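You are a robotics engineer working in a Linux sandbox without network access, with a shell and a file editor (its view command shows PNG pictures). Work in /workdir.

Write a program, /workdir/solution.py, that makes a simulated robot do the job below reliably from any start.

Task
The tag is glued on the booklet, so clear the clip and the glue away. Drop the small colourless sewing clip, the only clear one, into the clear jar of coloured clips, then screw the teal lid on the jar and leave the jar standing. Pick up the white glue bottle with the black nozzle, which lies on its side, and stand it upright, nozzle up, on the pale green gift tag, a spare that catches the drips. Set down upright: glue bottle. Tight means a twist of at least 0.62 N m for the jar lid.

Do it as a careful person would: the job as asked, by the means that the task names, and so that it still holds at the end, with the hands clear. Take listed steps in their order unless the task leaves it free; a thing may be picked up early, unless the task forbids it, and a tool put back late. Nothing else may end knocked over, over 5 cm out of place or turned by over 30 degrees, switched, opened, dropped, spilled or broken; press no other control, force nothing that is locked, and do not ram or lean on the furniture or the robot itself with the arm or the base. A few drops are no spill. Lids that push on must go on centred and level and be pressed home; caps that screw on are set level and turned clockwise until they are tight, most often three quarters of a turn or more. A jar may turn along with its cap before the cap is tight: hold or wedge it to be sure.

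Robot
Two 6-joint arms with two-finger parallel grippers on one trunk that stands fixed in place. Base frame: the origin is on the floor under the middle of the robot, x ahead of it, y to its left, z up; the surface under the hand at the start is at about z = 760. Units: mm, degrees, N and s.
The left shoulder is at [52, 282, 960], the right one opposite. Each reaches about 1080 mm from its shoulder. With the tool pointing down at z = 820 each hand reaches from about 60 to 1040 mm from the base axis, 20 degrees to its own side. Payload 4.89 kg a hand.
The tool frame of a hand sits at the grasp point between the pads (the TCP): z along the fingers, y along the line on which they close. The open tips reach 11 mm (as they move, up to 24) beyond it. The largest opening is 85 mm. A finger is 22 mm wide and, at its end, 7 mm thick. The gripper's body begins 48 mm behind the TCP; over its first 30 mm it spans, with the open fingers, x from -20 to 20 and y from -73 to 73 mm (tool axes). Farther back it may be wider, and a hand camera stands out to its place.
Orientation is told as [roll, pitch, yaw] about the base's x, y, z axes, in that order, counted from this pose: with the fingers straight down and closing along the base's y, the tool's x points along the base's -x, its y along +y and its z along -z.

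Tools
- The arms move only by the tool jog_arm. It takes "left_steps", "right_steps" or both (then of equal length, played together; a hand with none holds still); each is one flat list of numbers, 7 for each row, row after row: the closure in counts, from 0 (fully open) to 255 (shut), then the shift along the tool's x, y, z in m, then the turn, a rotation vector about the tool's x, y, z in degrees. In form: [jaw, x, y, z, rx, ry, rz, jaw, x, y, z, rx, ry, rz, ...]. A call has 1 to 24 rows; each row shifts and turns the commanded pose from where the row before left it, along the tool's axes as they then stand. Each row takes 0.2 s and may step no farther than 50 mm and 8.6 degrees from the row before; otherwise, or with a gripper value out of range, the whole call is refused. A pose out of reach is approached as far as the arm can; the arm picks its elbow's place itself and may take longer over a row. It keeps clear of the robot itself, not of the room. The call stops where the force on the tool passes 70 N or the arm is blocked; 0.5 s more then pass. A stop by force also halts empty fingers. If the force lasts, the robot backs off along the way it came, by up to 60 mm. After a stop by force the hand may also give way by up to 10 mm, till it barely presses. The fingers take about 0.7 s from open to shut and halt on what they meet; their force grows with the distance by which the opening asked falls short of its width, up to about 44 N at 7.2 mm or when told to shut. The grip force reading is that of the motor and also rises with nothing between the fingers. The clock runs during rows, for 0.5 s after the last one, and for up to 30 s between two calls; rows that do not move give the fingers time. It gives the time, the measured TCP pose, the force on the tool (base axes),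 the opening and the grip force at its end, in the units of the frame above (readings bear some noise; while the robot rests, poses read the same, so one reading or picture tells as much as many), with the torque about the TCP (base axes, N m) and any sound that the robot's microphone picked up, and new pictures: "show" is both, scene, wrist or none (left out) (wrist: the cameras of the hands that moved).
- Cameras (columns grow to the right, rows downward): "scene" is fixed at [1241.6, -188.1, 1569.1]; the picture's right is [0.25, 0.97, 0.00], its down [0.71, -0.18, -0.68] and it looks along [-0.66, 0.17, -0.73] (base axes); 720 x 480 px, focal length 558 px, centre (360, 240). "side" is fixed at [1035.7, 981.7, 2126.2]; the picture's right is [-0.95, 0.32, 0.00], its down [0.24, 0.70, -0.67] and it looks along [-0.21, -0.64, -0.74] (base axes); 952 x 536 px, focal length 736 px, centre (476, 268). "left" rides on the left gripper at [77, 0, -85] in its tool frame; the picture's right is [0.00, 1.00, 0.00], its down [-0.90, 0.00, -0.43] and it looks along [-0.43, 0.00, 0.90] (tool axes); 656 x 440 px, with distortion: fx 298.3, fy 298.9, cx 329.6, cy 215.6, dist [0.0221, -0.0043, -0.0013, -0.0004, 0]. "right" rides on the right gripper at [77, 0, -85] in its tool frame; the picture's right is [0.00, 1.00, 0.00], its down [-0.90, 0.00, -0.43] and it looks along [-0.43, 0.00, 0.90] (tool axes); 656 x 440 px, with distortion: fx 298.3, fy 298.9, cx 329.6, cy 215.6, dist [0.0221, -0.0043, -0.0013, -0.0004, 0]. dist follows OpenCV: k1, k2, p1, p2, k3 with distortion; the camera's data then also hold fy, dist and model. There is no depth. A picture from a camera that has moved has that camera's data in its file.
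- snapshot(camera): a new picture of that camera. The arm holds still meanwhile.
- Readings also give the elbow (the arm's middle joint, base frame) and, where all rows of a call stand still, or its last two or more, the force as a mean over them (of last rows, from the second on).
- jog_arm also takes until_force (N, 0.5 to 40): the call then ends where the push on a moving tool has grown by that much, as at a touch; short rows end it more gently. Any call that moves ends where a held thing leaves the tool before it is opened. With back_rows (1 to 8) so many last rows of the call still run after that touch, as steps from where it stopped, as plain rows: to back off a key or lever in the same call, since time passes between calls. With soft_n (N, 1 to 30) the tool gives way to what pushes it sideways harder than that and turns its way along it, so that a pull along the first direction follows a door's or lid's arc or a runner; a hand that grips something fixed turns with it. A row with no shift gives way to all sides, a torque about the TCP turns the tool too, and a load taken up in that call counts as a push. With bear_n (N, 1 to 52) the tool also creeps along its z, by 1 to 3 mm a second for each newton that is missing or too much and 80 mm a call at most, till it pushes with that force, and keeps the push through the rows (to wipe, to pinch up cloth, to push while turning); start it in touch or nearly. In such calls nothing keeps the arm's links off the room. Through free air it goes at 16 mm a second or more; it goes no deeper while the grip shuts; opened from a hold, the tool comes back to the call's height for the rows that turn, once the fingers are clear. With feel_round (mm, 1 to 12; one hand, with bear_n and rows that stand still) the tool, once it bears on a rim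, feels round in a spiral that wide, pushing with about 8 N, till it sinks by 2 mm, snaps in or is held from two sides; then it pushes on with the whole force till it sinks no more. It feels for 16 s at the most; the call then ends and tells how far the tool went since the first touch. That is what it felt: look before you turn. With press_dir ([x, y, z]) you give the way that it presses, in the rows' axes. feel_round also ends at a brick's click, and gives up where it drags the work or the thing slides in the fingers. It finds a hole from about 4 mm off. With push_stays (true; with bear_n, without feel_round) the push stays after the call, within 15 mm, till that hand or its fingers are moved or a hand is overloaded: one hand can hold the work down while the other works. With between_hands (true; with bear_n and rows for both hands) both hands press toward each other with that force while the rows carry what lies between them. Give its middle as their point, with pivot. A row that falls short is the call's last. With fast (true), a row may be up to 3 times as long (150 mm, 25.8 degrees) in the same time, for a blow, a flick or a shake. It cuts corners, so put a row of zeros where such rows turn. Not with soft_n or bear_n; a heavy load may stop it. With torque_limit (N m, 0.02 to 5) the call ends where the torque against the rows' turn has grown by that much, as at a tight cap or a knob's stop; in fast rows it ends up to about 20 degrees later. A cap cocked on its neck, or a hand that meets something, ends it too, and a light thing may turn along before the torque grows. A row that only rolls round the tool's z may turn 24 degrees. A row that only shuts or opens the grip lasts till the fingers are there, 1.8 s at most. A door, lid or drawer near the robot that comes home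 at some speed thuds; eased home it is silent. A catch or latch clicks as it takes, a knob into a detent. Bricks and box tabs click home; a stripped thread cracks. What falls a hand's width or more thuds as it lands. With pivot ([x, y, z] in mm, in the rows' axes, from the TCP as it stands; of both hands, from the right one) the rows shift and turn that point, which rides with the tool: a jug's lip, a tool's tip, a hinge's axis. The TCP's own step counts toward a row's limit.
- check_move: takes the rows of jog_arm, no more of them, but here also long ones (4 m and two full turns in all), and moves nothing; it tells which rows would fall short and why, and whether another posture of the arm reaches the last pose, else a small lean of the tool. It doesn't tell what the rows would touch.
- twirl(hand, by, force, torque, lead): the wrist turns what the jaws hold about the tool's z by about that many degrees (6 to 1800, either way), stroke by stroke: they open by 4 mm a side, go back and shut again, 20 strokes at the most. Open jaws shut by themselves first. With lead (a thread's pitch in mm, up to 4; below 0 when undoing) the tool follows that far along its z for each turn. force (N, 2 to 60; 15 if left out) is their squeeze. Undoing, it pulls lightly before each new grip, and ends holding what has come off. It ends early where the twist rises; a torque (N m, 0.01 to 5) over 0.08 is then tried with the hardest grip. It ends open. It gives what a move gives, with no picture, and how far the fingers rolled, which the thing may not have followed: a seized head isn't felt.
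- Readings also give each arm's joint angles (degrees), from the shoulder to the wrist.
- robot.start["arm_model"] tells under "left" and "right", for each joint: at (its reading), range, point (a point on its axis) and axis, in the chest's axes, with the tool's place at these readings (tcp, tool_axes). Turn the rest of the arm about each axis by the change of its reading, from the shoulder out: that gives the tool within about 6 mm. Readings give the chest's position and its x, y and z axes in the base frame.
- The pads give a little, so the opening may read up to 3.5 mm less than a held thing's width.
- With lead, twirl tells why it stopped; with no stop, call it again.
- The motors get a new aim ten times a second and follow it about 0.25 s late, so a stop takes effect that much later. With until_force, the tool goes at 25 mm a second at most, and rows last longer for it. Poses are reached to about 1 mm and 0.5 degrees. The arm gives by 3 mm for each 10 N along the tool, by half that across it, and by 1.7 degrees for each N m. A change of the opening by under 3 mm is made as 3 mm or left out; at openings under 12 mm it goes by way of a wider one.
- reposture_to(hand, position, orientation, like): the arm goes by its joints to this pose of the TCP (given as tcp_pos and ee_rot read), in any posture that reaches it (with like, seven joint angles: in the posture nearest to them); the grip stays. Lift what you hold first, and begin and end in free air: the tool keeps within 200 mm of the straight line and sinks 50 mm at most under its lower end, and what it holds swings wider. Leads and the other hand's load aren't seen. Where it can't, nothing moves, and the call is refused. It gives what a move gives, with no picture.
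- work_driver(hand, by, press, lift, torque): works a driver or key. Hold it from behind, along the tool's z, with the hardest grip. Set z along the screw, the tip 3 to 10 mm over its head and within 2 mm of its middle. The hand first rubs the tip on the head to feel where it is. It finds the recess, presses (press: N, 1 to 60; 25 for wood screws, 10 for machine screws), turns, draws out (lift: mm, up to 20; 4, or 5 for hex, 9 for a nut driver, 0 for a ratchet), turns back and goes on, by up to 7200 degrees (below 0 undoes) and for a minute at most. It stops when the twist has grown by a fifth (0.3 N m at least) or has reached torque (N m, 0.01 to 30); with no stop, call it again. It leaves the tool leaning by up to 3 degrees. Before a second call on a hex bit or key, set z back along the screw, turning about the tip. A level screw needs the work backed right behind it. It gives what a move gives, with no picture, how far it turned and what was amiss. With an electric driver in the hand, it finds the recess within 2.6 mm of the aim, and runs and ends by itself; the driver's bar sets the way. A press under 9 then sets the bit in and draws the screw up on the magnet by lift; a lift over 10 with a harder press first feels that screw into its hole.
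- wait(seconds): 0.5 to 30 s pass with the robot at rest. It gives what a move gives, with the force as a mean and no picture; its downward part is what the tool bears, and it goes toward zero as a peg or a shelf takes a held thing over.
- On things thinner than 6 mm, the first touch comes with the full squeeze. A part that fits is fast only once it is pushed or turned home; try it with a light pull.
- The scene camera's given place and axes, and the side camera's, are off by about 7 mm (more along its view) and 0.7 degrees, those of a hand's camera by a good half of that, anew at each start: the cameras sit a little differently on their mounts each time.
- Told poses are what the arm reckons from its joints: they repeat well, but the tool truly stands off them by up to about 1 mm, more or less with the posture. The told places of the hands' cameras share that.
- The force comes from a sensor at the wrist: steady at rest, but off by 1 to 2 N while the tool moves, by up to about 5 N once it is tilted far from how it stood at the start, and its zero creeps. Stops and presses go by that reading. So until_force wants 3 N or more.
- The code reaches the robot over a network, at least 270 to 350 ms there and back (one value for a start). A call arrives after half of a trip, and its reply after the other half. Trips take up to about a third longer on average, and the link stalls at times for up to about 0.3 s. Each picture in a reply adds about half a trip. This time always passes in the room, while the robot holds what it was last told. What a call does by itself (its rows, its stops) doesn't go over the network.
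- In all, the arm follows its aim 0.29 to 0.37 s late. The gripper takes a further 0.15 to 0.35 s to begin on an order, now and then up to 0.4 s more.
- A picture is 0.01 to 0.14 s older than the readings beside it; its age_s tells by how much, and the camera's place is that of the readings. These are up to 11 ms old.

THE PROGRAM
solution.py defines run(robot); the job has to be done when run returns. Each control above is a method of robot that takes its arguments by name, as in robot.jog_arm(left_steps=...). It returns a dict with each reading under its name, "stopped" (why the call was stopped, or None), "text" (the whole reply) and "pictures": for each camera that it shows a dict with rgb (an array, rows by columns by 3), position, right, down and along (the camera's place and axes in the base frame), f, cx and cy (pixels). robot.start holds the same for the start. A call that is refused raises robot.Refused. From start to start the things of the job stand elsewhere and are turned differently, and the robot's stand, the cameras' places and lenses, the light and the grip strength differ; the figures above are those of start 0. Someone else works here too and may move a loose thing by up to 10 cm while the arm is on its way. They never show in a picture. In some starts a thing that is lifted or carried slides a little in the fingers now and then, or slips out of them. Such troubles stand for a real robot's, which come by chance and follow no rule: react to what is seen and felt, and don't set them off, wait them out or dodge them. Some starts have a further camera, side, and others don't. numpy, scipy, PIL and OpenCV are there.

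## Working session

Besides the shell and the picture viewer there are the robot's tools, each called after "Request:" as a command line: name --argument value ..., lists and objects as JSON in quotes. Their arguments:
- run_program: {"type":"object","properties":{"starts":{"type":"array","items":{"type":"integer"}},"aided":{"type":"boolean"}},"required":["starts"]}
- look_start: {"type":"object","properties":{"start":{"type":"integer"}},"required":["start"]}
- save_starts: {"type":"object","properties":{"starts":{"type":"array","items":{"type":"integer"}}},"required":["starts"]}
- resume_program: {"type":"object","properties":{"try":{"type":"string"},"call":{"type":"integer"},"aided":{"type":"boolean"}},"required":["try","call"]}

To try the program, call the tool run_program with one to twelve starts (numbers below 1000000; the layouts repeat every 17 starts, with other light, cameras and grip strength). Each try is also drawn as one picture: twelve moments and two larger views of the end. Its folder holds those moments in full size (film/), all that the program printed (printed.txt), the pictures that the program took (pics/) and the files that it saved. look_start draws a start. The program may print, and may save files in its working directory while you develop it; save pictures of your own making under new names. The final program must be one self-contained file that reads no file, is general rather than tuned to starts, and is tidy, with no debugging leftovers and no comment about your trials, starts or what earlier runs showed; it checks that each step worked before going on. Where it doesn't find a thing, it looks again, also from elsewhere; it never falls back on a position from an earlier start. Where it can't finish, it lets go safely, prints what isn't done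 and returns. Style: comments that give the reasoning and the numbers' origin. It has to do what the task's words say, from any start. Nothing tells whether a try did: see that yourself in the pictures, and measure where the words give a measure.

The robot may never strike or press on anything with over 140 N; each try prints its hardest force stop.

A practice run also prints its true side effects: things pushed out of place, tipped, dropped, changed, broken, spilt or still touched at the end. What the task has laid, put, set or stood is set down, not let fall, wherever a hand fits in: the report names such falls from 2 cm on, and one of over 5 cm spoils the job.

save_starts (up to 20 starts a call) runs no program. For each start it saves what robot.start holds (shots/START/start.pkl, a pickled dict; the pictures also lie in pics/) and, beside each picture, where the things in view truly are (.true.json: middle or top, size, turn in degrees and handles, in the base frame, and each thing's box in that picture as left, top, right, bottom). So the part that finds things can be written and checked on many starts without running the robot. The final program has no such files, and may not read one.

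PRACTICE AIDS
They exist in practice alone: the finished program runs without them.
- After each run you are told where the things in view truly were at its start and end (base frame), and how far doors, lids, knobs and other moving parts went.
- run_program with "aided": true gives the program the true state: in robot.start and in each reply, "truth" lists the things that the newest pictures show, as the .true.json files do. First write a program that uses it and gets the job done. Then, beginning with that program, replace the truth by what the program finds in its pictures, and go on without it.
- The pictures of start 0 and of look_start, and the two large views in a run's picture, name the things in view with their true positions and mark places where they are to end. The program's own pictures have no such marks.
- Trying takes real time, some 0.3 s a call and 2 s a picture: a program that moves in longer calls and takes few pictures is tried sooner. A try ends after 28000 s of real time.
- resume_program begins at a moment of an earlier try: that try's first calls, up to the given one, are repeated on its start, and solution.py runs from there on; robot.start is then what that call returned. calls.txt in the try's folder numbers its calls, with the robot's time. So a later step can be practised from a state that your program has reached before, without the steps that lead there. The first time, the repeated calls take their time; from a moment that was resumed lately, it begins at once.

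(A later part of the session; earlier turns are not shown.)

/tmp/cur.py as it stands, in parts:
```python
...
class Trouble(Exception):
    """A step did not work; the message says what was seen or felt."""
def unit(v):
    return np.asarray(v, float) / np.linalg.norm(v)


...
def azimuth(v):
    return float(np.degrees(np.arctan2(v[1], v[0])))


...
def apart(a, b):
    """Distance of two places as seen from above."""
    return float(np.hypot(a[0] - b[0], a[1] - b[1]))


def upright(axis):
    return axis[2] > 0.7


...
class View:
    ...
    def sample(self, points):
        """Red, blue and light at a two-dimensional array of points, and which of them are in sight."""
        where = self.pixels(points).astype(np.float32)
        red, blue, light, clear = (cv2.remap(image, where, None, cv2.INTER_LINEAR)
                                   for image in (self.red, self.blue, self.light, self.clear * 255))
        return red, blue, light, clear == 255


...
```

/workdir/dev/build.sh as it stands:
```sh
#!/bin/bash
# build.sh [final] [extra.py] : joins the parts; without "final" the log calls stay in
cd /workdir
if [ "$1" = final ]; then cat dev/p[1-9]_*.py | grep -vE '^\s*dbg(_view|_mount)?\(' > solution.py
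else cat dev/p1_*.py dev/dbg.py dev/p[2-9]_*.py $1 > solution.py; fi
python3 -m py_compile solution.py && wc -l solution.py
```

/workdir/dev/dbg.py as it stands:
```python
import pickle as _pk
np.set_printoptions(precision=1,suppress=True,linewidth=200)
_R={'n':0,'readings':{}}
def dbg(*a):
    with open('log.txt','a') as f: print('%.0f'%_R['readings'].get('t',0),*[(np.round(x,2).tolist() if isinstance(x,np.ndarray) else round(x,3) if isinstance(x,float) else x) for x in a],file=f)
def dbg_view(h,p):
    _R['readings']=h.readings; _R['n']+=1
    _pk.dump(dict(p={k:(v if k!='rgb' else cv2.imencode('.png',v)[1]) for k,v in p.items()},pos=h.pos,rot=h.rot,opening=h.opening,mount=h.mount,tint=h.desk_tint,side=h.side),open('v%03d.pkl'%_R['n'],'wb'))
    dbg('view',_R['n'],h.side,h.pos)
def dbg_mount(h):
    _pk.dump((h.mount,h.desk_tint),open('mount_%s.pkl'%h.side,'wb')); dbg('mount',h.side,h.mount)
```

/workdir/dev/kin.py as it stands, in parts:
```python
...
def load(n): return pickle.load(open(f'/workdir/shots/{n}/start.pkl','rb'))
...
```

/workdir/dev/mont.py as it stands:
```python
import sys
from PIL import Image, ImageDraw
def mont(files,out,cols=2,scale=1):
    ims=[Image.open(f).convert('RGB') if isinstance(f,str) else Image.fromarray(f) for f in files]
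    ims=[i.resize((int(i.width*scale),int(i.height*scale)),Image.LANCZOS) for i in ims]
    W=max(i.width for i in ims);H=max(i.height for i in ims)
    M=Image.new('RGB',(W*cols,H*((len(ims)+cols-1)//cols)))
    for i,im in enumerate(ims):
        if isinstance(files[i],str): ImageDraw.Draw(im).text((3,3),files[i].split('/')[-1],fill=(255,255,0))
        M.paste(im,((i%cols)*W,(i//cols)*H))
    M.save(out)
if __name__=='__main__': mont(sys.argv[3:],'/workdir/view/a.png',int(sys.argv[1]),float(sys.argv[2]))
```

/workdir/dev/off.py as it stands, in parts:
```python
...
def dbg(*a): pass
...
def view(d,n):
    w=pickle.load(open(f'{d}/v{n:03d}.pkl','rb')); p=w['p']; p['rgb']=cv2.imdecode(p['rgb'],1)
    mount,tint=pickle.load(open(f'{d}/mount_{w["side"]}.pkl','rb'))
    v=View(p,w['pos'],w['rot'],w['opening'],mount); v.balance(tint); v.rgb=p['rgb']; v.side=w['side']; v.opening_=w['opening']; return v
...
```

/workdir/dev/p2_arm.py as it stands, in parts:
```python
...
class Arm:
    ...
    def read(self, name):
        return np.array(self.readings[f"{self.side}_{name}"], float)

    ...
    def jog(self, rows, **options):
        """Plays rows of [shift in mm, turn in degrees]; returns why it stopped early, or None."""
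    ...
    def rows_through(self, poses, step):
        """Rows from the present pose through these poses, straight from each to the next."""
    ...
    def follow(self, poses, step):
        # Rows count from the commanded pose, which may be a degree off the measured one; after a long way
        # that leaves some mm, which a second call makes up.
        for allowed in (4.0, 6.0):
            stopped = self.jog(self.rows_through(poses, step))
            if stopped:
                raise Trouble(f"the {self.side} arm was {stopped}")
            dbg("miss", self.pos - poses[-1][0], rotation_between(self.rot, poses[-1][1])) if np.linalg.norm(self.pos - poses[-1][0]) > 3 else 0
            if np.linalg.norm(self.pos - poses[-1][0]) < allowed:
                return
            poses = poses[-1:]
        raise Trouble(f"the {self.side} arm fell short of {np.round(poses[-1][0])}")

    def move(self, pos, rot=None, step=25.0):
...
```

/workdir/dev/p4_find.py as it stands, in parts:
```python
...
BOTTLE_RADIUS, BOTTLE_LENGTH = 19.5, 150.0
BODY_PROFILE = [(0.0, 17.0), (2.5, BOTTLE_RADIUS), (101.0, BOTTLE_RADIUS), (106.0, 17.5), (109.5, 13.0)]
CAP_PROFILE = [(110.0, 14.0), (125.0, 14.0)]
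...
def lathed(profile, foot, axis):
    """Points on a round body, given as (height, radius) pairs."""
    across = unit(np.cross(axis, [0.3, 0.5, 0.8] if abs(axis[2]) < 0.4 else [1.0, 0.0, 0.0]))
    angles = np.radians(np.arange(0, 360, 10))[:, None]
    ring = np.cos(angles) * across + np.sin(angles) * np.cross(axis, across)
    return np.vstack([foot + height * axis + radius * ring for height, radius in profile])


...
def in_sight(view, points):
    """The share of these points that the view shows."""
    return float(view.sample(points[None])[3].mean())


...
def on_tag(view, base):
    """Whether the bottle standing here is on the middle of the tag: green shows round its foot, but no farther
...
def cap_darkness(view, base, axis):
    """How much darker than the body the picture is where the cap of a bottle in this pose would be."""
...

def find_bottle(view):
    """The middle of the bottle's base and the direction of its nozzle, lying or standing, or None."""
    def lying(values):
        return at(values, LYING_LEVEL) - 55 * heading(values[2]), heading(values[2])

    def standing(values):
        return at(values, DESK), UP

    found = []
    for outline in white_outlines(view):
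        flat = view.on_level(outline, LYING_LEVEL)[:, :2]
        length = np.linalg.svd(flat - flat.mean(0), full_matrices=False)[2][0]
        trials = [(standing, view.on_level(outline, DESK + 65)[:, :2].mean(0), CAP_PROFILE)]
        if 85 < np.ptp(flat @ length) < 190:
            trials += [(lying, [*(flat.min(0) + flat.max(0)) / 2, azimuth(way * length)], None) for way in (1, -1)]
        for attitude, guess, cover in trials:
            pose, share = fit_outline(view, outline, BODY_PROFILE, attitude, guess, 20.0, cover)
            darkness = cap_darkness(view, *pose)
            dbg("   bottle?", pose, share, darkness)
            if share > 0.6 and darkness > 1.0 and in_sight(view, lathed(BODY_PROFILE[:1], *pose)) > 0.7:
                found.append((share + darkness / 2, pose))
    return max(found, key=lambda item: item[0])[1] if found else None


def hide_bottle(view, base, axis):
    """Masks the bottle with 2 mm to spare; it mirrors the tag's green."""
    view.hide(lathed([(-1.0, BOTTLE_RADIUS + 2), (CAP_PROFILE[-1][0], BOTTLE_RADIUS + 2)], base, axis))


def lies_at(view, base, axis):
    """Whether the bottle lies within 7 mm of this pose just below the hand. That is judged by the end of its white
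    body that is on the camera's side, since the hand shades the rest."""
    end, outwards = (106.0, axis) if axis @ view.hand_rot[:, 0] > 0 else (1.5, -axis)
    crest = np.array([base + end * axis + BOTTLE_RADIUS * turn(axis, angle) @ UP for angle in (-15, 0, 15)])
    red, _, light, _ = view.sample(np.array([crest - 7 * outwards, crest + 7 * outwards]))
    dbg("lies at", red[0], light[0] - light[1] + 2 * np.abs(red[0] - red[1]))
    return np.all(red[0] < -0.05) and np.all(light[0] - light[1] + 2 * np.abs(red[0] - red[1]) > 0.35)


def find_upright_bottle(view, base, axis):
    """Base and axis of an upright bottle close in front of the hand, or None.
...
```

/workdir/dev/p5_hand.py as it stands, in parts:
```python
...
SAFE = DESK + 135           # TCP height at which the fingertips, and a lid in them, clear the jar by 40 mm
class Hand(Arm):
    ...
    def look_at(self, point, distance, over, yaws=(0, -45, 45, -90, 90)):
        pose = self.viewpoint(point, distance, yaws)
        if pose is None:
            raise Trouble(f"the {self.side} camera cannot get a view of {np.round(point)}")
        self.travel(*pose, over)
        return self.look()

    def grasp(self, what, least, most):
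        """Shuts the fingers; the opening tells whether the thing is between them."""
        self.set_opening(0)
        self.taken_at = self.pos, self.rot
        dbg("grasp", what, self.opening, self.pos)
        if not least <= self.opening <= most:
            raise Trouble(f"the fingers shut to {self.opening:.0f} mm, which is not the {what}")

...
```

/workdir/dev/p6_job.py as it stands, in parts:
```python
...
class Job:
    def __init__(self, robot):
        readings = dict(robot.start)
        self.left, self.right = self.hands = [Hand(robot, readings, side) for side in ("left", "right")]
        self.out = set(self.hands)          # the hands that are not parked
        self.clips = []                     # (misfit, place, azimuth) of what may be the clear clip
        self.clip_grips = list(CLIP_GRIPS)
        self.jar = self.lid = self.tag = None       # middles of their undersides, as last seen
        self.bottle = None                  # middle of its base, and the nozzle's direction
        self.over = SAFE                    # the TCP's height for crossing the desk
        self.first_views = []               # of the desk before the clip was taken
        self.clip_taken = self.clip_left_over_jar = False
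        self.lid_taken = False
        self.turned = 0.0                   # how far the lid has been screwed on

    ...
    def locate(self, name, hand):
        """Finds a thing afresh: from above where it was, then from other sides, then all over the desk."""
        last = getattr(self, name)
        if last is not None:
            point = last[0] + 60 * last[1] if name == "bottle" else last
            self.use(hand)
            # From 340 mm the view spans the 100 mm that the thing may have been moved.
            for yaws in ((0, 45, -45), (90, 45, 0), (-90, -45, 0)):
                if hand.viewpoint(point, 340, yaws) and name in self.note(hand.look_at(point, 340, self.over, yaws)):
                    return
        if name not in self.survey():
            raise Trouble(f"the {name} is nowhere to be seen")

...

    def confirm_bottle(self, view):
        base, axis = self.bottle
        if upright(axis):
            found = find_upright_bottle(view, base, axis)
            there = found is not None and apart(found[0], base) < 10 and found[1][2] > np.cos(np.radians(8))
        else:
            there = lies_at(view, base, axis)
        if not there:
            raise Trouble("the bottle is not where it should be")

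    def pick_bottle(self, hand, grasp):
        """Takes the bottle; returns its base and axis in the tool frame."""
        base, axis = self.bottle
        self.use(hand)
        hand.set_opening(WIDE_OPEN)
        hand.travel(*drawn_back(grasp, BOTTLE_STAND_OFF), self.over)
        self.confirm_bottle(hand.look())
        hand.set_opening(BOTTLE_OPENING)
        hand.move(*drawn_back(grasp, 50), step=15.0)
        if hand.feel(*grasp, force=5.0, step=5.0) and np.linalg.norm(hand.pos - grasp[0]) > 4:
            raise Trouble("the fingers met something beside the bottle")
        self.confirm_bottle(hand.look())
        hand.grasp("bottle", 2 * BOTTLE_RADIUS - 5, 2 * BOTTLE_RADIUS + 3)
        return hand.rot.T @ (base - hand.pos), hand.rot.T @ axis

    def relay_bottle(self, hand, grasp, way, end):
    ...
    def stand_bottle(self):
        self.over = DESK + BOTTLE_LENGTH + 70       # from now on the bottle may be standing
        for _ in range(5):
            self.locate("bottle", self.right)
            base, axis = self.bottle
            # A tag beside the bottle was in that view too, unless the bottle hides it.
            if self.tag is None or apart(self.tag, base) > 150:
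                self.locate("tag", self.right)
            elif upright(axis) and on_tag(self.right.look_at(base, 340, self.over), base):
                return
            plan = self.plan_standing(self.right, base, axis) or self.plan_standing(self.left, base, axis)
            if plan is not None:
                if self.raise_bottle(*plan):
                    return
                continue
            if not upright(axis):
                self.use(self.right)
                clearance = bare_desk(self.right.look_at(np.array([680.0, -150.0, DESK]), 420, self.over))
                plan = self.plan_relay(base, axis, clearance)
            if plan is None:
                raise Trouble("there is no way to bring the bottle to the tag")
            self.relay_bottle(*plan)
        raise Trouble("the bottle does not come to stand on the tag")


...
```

```bash
cd /workdir && python3 - <<'E'
import re
def sub(f,a,b):
    s=open(f).read(); assert s.count(a)==1,(f,a,s.count(a)); open(f,'w').write(s.replace(a,b))
sub('dev/p4_find.py','''def find_bottle(view):''','''def cap_sharpness(view, base, axis):
    """How sharp an outline the cap of a lying bottle shows: about 0.3 on the desk and 0.15 on the black mat. The soft
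    shadow beyond the base can be as dark, but stays under 0.1. Zero unless both ends are in sight."""
    if in_sight(view, base + np.array([[-16], [-6], [115], [125]]) * axis) < 1:
        return 0.0
    (low, radius), (high, _) = CAP_PROFILE
    across = unit(np.cross(view.pos - base, axis))
    far_half = np.cross(across, axis) * np.sign((view.pos - base) @ axis - high)
    angles, heights = np.radians(np.linspace(-50, 50, 7))[:, None], np.linspace(low + 4, high - 2, 7)[:, None]
    edges = np.array([heights * axis - radius * across, heights * axis + radius * across,
                      high * axis + radius * (np.sin(angles) * across + np.cos(angles) * far_half)])
    outwards = np.array([-across, across, axis])[:, None]
    shifts = np.array([along * axis + aside * across for along in range(-5, 6) for aside in range(-3, 4)])
    inner, outer = (view.sample(base + shifts[:, None] + (edges + by * outwards).reshape(-1, 3)) for by in (-1.5, 1.5))
    return float(np.mean(np.clip(outer[2] - inner[2], -0.3, 0.3) * (inner[3] & outer[3]), 1).max())


def find_bottle(view):''')
sub('dev/p4_find.py','''            darkness = cap_darkness(view, *pose)
            dbg("   bottle?", pose, share, darkness)
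            if share > 0.6 and darkness > 1.0 and in_sight(view, lathed(BODY_PROFILE[:1], *pose)) > 0.7:
                found.append((share + darkness / 2, pose))
''','''            darkness = cap_darkness(view, *pose)
            # A standing bottle's cap shows against its own shoulder, so its darkness says enough.
            sharpness = 0.15 if attitude is standing else cap_sharpness(view, *pose)
            dbg("   bottle?", pose, share, darkness, sharpness)
            if share > 0.6 and darkness > 1.0 and sharpness > 0.06 and in_sight(view, lathed(BODY_PROFILE[:1], *pose)) > 0.7:
                found.append((share + darkness / 2 + 4 * sharpness, pose))
''')
sub('dev/p4_find.py','''    red, _, light, _ = view.sample(np.array([crest - 7 * outwards, crest + 7 * outwards]))
    dbg("lies at", red[0], light[0] - light[1] + 2 * np.abs(red[0] - red[1]))
    return np.all(red[0] < -0.05) and np.all(light[0] - light[1] + 2 * np.abs(red[0] - red[1]) > 0.35)
''','''    red, blue, light, _ = view.sample(np.array([crest - 7 * outwards, crest + 7 * outwards]))
    contrast = light[0] - light[1] + 2 * np.hypot(red[0] - red[1], blue[0] - blue[1])
    dbg("lies at", red[0], contrast)
    return np.all(red[0] < -0.05) and np.all(contrast > 0.35)
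''')
sub('dev/p2_arm.py','''        # Rows count from the commanded pose, which may be a degree off the measured one; after a long way
        # that leaves some mm, which a second call makes up.
        for allowed in (4.0, 6.0):
            stopped = self.jog(self.rows_through(poses, step))
''','''        # Rows count from the commanded pose, which may be a degree off the measured one; after a long way that leaves
        # some mm to make up. But first the arm gets time to arrive, or the correction would overshoot.
        for way, allowed in ((poses, 4.0), ([], 4.0), (poses[-1:], 4.0), ([], 6.0)):
            stopped = self.jog(self.rows_through(way, step) or [[0] * 6] * 2)
''')
sub('dev/p2_arm.py','''                return
            poses = poses[-1:]
''','''                return
''')
E
cat > dev/t47.py <<'E'
exec(open('/workdir/dev/off.py').read())
data=pickle.load(open('/tmp/t45.pkl','rb'))
lost=0;kept=0
for d,n,rec,r in data:
    v=view(d,n); q=find_bottle(v)
    if r is None and q is None: continue
    if q is None:
        ob=np.degrees(np.arccos(unit(v.pos-r[0]-55*r[1])[2])); lost+=1
        if ob<28 or upright(r[1]): print('lost',d[5:],n,r[0],np.round(azimuth(r[1])),np.round(ob))
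    elif r is None or q[1]@r[1]<0.9: print('changed',d[5:],n,q[0],np.round(azimuth(q[1])),q[1][2])
    else:
        kept+=1
        if not upright(q[1]) and abs(azimuth(q[1])-55)>6: print('odd',d[5:],n,q[0],np.round(azimuth(q[1])))
print(lost,kept)
E
export OMP_NUM_THREADS=1; python3 dev/t47.py
```

```text
changed 016_start27 3 [907.36  -1.42 781.  ] 54.0 0.0
odd 024_start34 26 [ 763.56 -190.78  781.  ] 85.0
changed 031_start39 3 [857.05  -2.66 781.  ] 54.0 0.0
changed 031_start39 30 [857.31  -2.31 781.  ] 54.0 0.0
changed 031_start39 45 [857.19  -2.27 781.  ] 54.0 0.0
changed 031_start39 53 [856.98  -1.85 781.  ] 54.0 0.0
odd 031_start42 8 [920.57  39.93 781.  ] -125.0
odd 034_start49 28 [ 793.2  -191.87  781.  ] 85.0
odd 034_start50 28 [ 685.38 -297.22  781.  ] 66.0
odd 034_start50 30 [ 685.38 -297.65  781.  ] 66.0
odd 034_start50 32 [ 685.67 -297.79  781.  ] 66.0
odd 034_start50 34 [ 685.44 -297.41  781.  ] 66.0
odd 034_start50 36 [ 685.16 -297.5   781.  ] 66.0
odd 034_start50 38 [ 685.46 -297.81  781.  ] 66.0
odd 034_start50 40 [ 685.5  -297.39  781.  ] 66.0
odd 034_start50 42 [ 685.67 -297.58  781.  ] 66.0
odd 034_start51 26 [ 763.73 -190.27  781.  ] 85.0
odd 034_start51 28 [ 732.25 -272.28  781.  ] 76.0
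lost 034_start52 29 [583.02 -76.24 781.  ] -6.0 8.0
odd 034_start52 32 [692.42 -89.09 781.  ] 174.0
changed 034_start54 3 [907.47  -1.84 781.  ] 54.0 0.0
20 228
```

```bash
cd /workdir && python3 - <<'E'
def sub(f,a,b):
    s=open(f).read(); assert s.count(a)==1,(f,a,s.count(a)); open(f,'w').write(s.replace(a,b))
sub('dev/p4_find.py','''            if share > 0.6 and darkness > 1.0 and sharpness > 0.06 and in_sight(view, lathed(BODY_PROFILE[:1], *pose)) > 0.7:
''','''            foot_seen = in_sight(view, lathed(BODY_PROFILE[:1], *pose))
            if share > 0.6 and darkness > 1.0 and sharpness > 0.08 and foot_seen > 0.7:
''')
sub('dev/p4_find.py','''def hide_bottle(view, base, axis):''','''def body_middle(base, axis):
    return base + 55 * axis


def hide_bottle(view, base, axis):''')
sub('dev/p6_job.py','''            point = last[0] + 60 * last[1] if name == "bottle" else last
''','''            point = body_middle(*last) if name == "bottle" else last
''')
sub('dev/p6_job.py','''        self.over = SAFE                    #''','''        self.bottle_missed_at = None        # where a close look last failed to show it
        self.over = SAFE                    #''')
sub('dev/p6_job.py','''    def confirm_bottle(self, view):
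        base, axis = self.bottle
        if upright(axis):
            found = find_upright_bottle(view, base, axis)
            there = found is not None and apart(found[0], base) < 10 and found[1][2] > np.cos(np.radians(8))
        else:
            there = lies_at(view, base, axis)
        if not there:
            raise Trouble("the bottle is not where it should be")
''','''    def locate_bottle(self):
        """Looks till the bottle is in the middle of the picture, where it shows surely which end is the nozzle."""
        for _ in range(3):
            last = self.bottle
            self.locate("bottle", self.right)
            if last is not None and apart(body_middle(*last), body_middle(*self.bottle)) < 30:
                return

    def confirm_bottle(self, view):
        """A close look for the bottle. Against something pale its edges may not show; so where it was missed before,
        and has been found again from above since, it is taken to be there."""
        base, axis = self.bottle
        if upright(axis):
            found = find_upright_bottle(view, base, axis)
            there = found is not None and apart(found[0], base) < 10 and found[1][2] > np.cos(np.radians(8))
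        else:
            there = lies_at(view, base, axis)
        if not there and (self.bottle_missed_at is None or apart(self.bottle_missed_at, base) > 5):
            self.bottle_missed_at = base
            raise Trouble("the bottle is not where it should be")
''')
sub('dev/p6_job.py','''        hand.grasp("bottle", 2 * BOTTLE_RADIUS - 5, 2 * BOTTLE_RADIUS + 3)
''','''        hand.grasp("bottle", 2 * BOTTLE_RADIUS - 5, 2 * BOTTLE_RADIUS + 3)
        self.bottle_missed_at = None
''')
sub('dev/p6_job.py','''            self.locate("bottle", self.right)
            base, axis = self.bottle
            # A tag beside the bottle was in that view too, unless the bottle hides it.
            if self.tag is None or apart(self.tag, base) > 150:
                self.locate("tag", self.right)
            elif upright(axis) and on_tag(self.right.look_at(base, 340, self.over), base):
                return
''','''            # A tag beside the bottle comes into the bottle's view too, unless the bottle hides it.
            if self.tag is None or self.bottle is None or apart(self.tag, self.bottle[0]) > 150:
                self.locate("tag", self.right)
            self.locate_bottle()
            base, axis = self.bottle
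            if upright(axis) and on_tag(self.right.look_at(base, 340, self.over), base):
                return
''')
E
grep -n "lying(values)" -A1 dev/p4_find.py; sed -n 1,200p dev/dry.py | head -120
```

```text
307:    def lying(values):
308-        return at(values, LYING_LEVEL) - 55 * heading(values[2]), heading(values[2])
# kinematic dry run: python3 dev/dry.py FIRST LAST [v]   (no pictures; perception is the truth)
exec(open('/workdir/dev/off.py').read())
import io,multiprocessing
class Refused(Exception): pass
class V:
    def __init__(s,h): s.pos=h.pos; s.hand_rot=h.rot
    def balance(s,t): pass
class World:
    Refused=Refused
    def __init__(s,seed):
        s.rng=r=np.random.default_rng(seed); n=seed%17; s.start=dict(Fake(n).start); T=truth(n); g=lambda k:np.array(T[k]['centre'],float)
        s.T={'jar':[at(g('clip jar'),DESK),UP],'lid':[at(g('jar lid'),DESK),UP],'bottle':[at(g('glue bottle')-73*heading(56),781),heading(56)],
             'tag':[at(g('plain gift tag')+((g('tag end')-g('plain gift tag'))/3 if 'tag end' in T else 0),DESK),UP],
             'clip':[at(g('sewing clip'),MAT),heading(T['sewing clip']['turn'] if 'turn' in T['sewing clip'] else r.uniform(0,180))]}
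        s.mat_x=s.T['jar'][0][0]+70; s.edge=s.T['jar'][0][0]-235
        s.victim=str(r.choice(['clip','jar','lid','bottle','tag','flip'])); s.early=r.random()<0.4; s.moved=None
        s.rd=dict(s.start); s.arm={k:Arm(s,s.rd,k) for k in('left','right')}; s.q={k:a.joints for k,a in s.arm.items()}
        s.open={'left':85.2,'right':85.2}; s.held={'left':None,'right':None}; s.worst={}; s.short=[]; s.t=0; s.turned=0; s.on_jar=False; s.in_jar=False; s.twist=0
        if s.early and s.victim!='flip': s.move()
    def mid(s,k): return s.T[k][0]+(70*s.T[k][1] if k=='bottle' else 0)
    def pts(s,k): return s.T[k][0]+np.arange(0,151,15)[:,None]*s.T[k][1] if k=='bottle' else s.T[k][0][None]
    def move(s):
        k=s.victim; R={'clip':15,'jar':29,'lid':26,'bottle':20,'tag':40}
        for _ in range(100):
            d=s.rng.uniform(50,100)*heading(s.rng.uniform(0,360)); p=s.pts(k)+d
            if p[:,0].min()<s.edge+30: continue
            if all(np.linalg.norm((p[:,None]-s.pts(o))[...,:2],axis=2).min()>R[k]+R[o]+20 for o in s.T if o!=k) and all(np.linalg.norm(s.arm[a].forward(s.q[a])[0]-p,axis=1).min()>70 for a in s.q):
                s.T[k][0]=s.T[k][0]+d; s.moved=(k,np.round(s.mid(k)[:2]).tolist()); return
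        s.moved=(k,None)
    def ik(s,a,pos,rot,j):
        j=j.copy()
        for _ in range(30):
            p,r,points,axes=a.forward(j); e=np.r_[pos-p,300*Rotation.from_matrix(rot@r.T).as_rotvec()]
            if np.linalg.norm(e)<0.1: return j
            J=np.vstack([np.cross(axes,p-points).T,300*axes.T]); st=np.linalg.solve(J.T@J+4*np.eye(6),J.T@e)
            j=np.clip(j+np.degrees(st)*min(1,0.2/np.abs(st).max()),a.limits[:,0],a.limits[:,1])
    def body(s,k):
        p,r,P,A=s.arm[k].forward(s.q[k]); seg=lambda a,b,n,rad:[(*(a+(b-a)*t),rad) for t in np.linspace(0,1,n)]
        links=np.array(seg(P[2],P[3],8,45)+seg(P[3],P[4],4,58)+seg(P[4],P[5],3,58))
        tips,rest=hand_points(s.open[k]); return links,p+tips@r.T,p+rest@r.T
    def low(s,key,v):
        if v<s.worst.get(key,(1e9,))[0]: s.worst[key]=(round(float(v)),s.phase,round(s.t))
    def check(s,k):
        o='left' if k=='right' else 'right'; L,tips,H=s.body(k); L2,t2,H2=s.body(o); d=lambda a,b:np.linalg.norm(a[:,None,:3]-b[:,:3],axis=2)
        hand,hand2=np.vstack([tips,H]),np.vstack([t2,H2])
        s.low('link-link',(d(L,L2)-L[:,3:]-L2[:,3]).min()); s.low('link-hand',min((d(L,hand2)-L[:,3:]).min(),(d(L2,hand)-L2[:,3:]).min()))
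        s.low('link-desk',(L[:,2]-L[:,3])[L[:,0]>s.edge-50].min()-DESK if (L[:,0]>s.edge-50).any() else 999); s.low('hand-desk',H[:,2].min()-DESK)
        for n,ln,rad in(('jar',70,29),('bottle',125,19.5),('lid',12,26)):
            if n in [h and h[0] for h in s.held.values()] or n=='lid' and s.on_jar: continue
            g=gap_to(hand,*s.T[n],ln,rad)
            if np.linalg.norm(s.arm[k].forward(s.q[k])[0]-s.mid(n))>(95 if n!='lid' else 45): s.low('hand-'+n,g)
            s.low('link-'+n,min(gap_to(l[None,:3],*s.T[n],ln,rad)-l[3] for l in L[7:]))
    def lowest(s,k):
        h=s.held[k]; tips=s.body(k)[1]; z=tips[:,2].min()-(MAT if s.phase=='drop_clip' else DESK)
        if s.open[k]<1 and apart(tips.mean(0),s.T['lid'][0])<20 and s.T['lid'][1][2]>0: z-=12
        if h and h[0]=='bottle': z=min(z,lathed(BODY_PROFILE,*s.T['bottle'])[:,2].min()-DESK)
        if h and h[0]=='lid': z=min(z,lathed([(0,26),(12,26)],*s.T['lid'])[:,2].min()-(RIM if apart(s.T['lid'][0],s.T['jar'][0])<10 else DESK))
        return z
    def report(s,stopped=None):
        for k,a in s.arm.items():
            p,r=a.forward(s.q[k])[:2]; j=np.zeros(7); j[a.used]=s.q[k]
            s.rd.update({k+'_tcp_pos':p,k+'_ee_rot':Rotation.from_matrix(r@pointing_down().T).as_euler('xyz',degrees=True),k+'_joint angles':j,k+'_opening':s.open[k],k+'_wrist_torque':[0,0,s.twist if s.held[k] and s.held[k][0]=='lid' else 0]})
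        s.rd['stopped']=stopped; return dict(s.rd)
    def wait(s,seconds): s.t+=1; return s.report()
    def jog_arm(s,until_force=None,bear_n=None,pivot=None,**st):
        (k,flat),=st.items(); k=k[:-6]; a=s.arm[k]; rows=np.reshape(flat,(-1,7)); s.t+=0.9
        if len(rows)>24 or np.linalg.norm(rows[:,1:4],axis=1).max()>0.05 or (np.linalg.norm(rows[:,4:6],axis=1)>1e-9)[np.linalg.norm(rows[:,4:],axis=1)>8.6].any() or np.abs(rows[:,6]).max()>24: raise Refused('row too long')
        p,r=a.forward(s.q[k])[:2]
        want=float(np.interp(rows[0,0],CLOSURES[::-1],OPENINGS[::-1]))
        if rows[0,0]==255 and not s.held[k] and s.open[k]>0:
            s.open[k]=0
            for n,w,c in(('lid',52,s.T['lid'][0]+6*s.T['lid'][1]),('clip',10,s.T['clip'][0]),('jar',57,s.T['jar'][0]+30*UP),('bottle',37,s.T['bottle'][0]+62*s.T['bottle'][1])):
                l=r.T@(c-p)
                if abs(l[0])<25 and abs(l[1])<8 and -5<l[2]<32 and not(n=='clip' and s.in_jar): s.open[k]=w; s.held[k]=(n,r.T@(s.T[n][0]-p),r.T@s.T[n][1]); break
        elif rows[0,0]<255:
            if s.held[k] and s.held[k][0]=='clip': s.in_jar=apart(s.T['clip'][0],s.T['jar'][0])<12
            if s.held[k] and s.held[k][0]=='lid': s.on_jar=apart(s.T['lid'][0],s.T['jar'][0])<8
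            s.held[k]=None; s.open[k]=want
        if bear_n: rows=rows.copy(); rows[0,3]+=max(0,s.T['lid'][0][2]-RIM+7)/1000
        for i,row in enumerate(rows):
            s.t+=0.2; pv=np.array(pivot if pivot else (0,0,0.)); r2=r@turn(row[4:],1.0); p=p+r@(row[1:4]*1000+pv)-r2@pv; r=r2
            z0=s.lowest(k); j=s.ik(a,p,r,s.q[k])
            if j is None: s.short.append((s.phase,k,np.round(p).tolist())); break
            s.low('joint step',-np.abs(j-s.q[k]).max()); s.q[k]=j
            if s.held[k]:
                n,l,ax=s.held[k]; s.T[n]=[p+r@l,r@ax]
                if n=='lid' and s.on_jar and not bear_n: s.turned+=row[6]; s.twist=max(0.05,(s.turned-255)*0.07)
                if n=='lid' and s.victim=='flip' and not s.moved and p[2]>850:
                    s.moved=('flip',None); s.held[k]=None; s.open[k]=0; c=at(p,DESK)+s.rng.uniform(0,30)*heading(s.rng.uniform(0,150)); s.T['lid']=[c+12*UP,-UP]; return s.report('stopped: left the tool')
            s.check(k)
            if until_force and s.lowest(k)<0 and s.lowest(k)<z0: return s.report('touch')
            if not s.moved and s.victim!='flip' and 90<np.linalg.norm(p-s.mid(s.victim))<170 and not any(s.held.values()) and not s.in_jar*(s.victim=='clip') and not s.on_jar*(s.victim in('jar','lid')): s.move()
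        return s.report()
def patch(w):
    G=globals(); T=w.T
    Hand.look=lambda h:(h.readings.update(w.wait(0.5)),V(h))[1]
    near=lambda v,k,d=330:apart(v.pos,w.mid(k))<d
    lid=lambda:T['lid'][0]-(12*UP if T['lid'][1][2]<0 else 0)
    G.update(find_mount=lambda v,m:m,hide_bottle=lambda *a:None,
      find_bottle=lambda v:tuple(T['bottle']) if near(v,'bottle') else None,find_tag=lambda v:T['tag'][0].copy() if near(v,'tag') else None,
      find_lid=lambda v,foot=DESK:at(lid(),foot) if near(v,'lid') and abs(lid()[2]-foot)<15 else None,
      find_jar=lambda v,last=None:at(T['jar'][0],DESK) if near(v,'jar') and not w.on_jar else None,
      jar_near=lambda v,p,r:(at(T['jar'][0],DESK),0.1) if apart(p,T['jar'][0])<r else (p,0.0),
      find_lid_near=lambda v,f,a:(T['lid'][0].copy(),a) if T['lid'][1]@a>0 else (T['lid'][0]+12*T['lid'][1],a),
      lies_at=lambda v,b,a:np.linalg.norm(b-T['bottle'][0])<7,find_upright_bottle=lambda v,b,a:tuple(T['bottle']),
      on_tag=lambda v,b:apart(b,T['tag'][0])<8)
    Job.clips_in=lambda s,v,m,half,misfit=0:[(1.0,T['clip'][0]+4*UP,azimuth(T['clip'][1]))] if near(v,'clip') and apart(m,T['clip'][0])<half and not w.in_jar else []
    def bare(v):
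        def f(p):
            d=np.minimum(np.minimum(p[:,0]-w.edge,w.mat_x-p[:,0]),480-np.abs(p[:,1]))
            for k,r in(('jar',35),('tag',40),('lid',28)): d=np.minimum(d,np.linalg.norm((p-T[k][0])[:,:2],axis=1)-r)
            return d
        return f
    G['bare_desk']=bare
    class P: red=blue=np.zeros(1); seen=np.ones(1,bool); __init__=lambda *a:None
    G['Plan']=P
    for n in('survey','drop_clip','close_jar','stand_bottle'):
        f=getattr(Job,n); f=getattr(f,'raw',f)
        def g(s,f=f,n=n):
            if n!='survey': w.phase=n
```

```bash
cd /workdir && dev/build.sh && export OMP_NUM_THREADS=1 && python3 dev/dry.py 0 20 | tail -3
```

```text
1699 solution.py
20 of 20 ok; cpu max 4
{'link-link': 80, 'link-hand': 28, 'link-desk': 12, 'hand-desk': 8, 'hand-jar': 2, 'hand-lid': 19, 'hand-bottle': 12, 'link-jar': 32, 'link-bottle': 53, 'link-lid': 86, 'joint step': -19}
```

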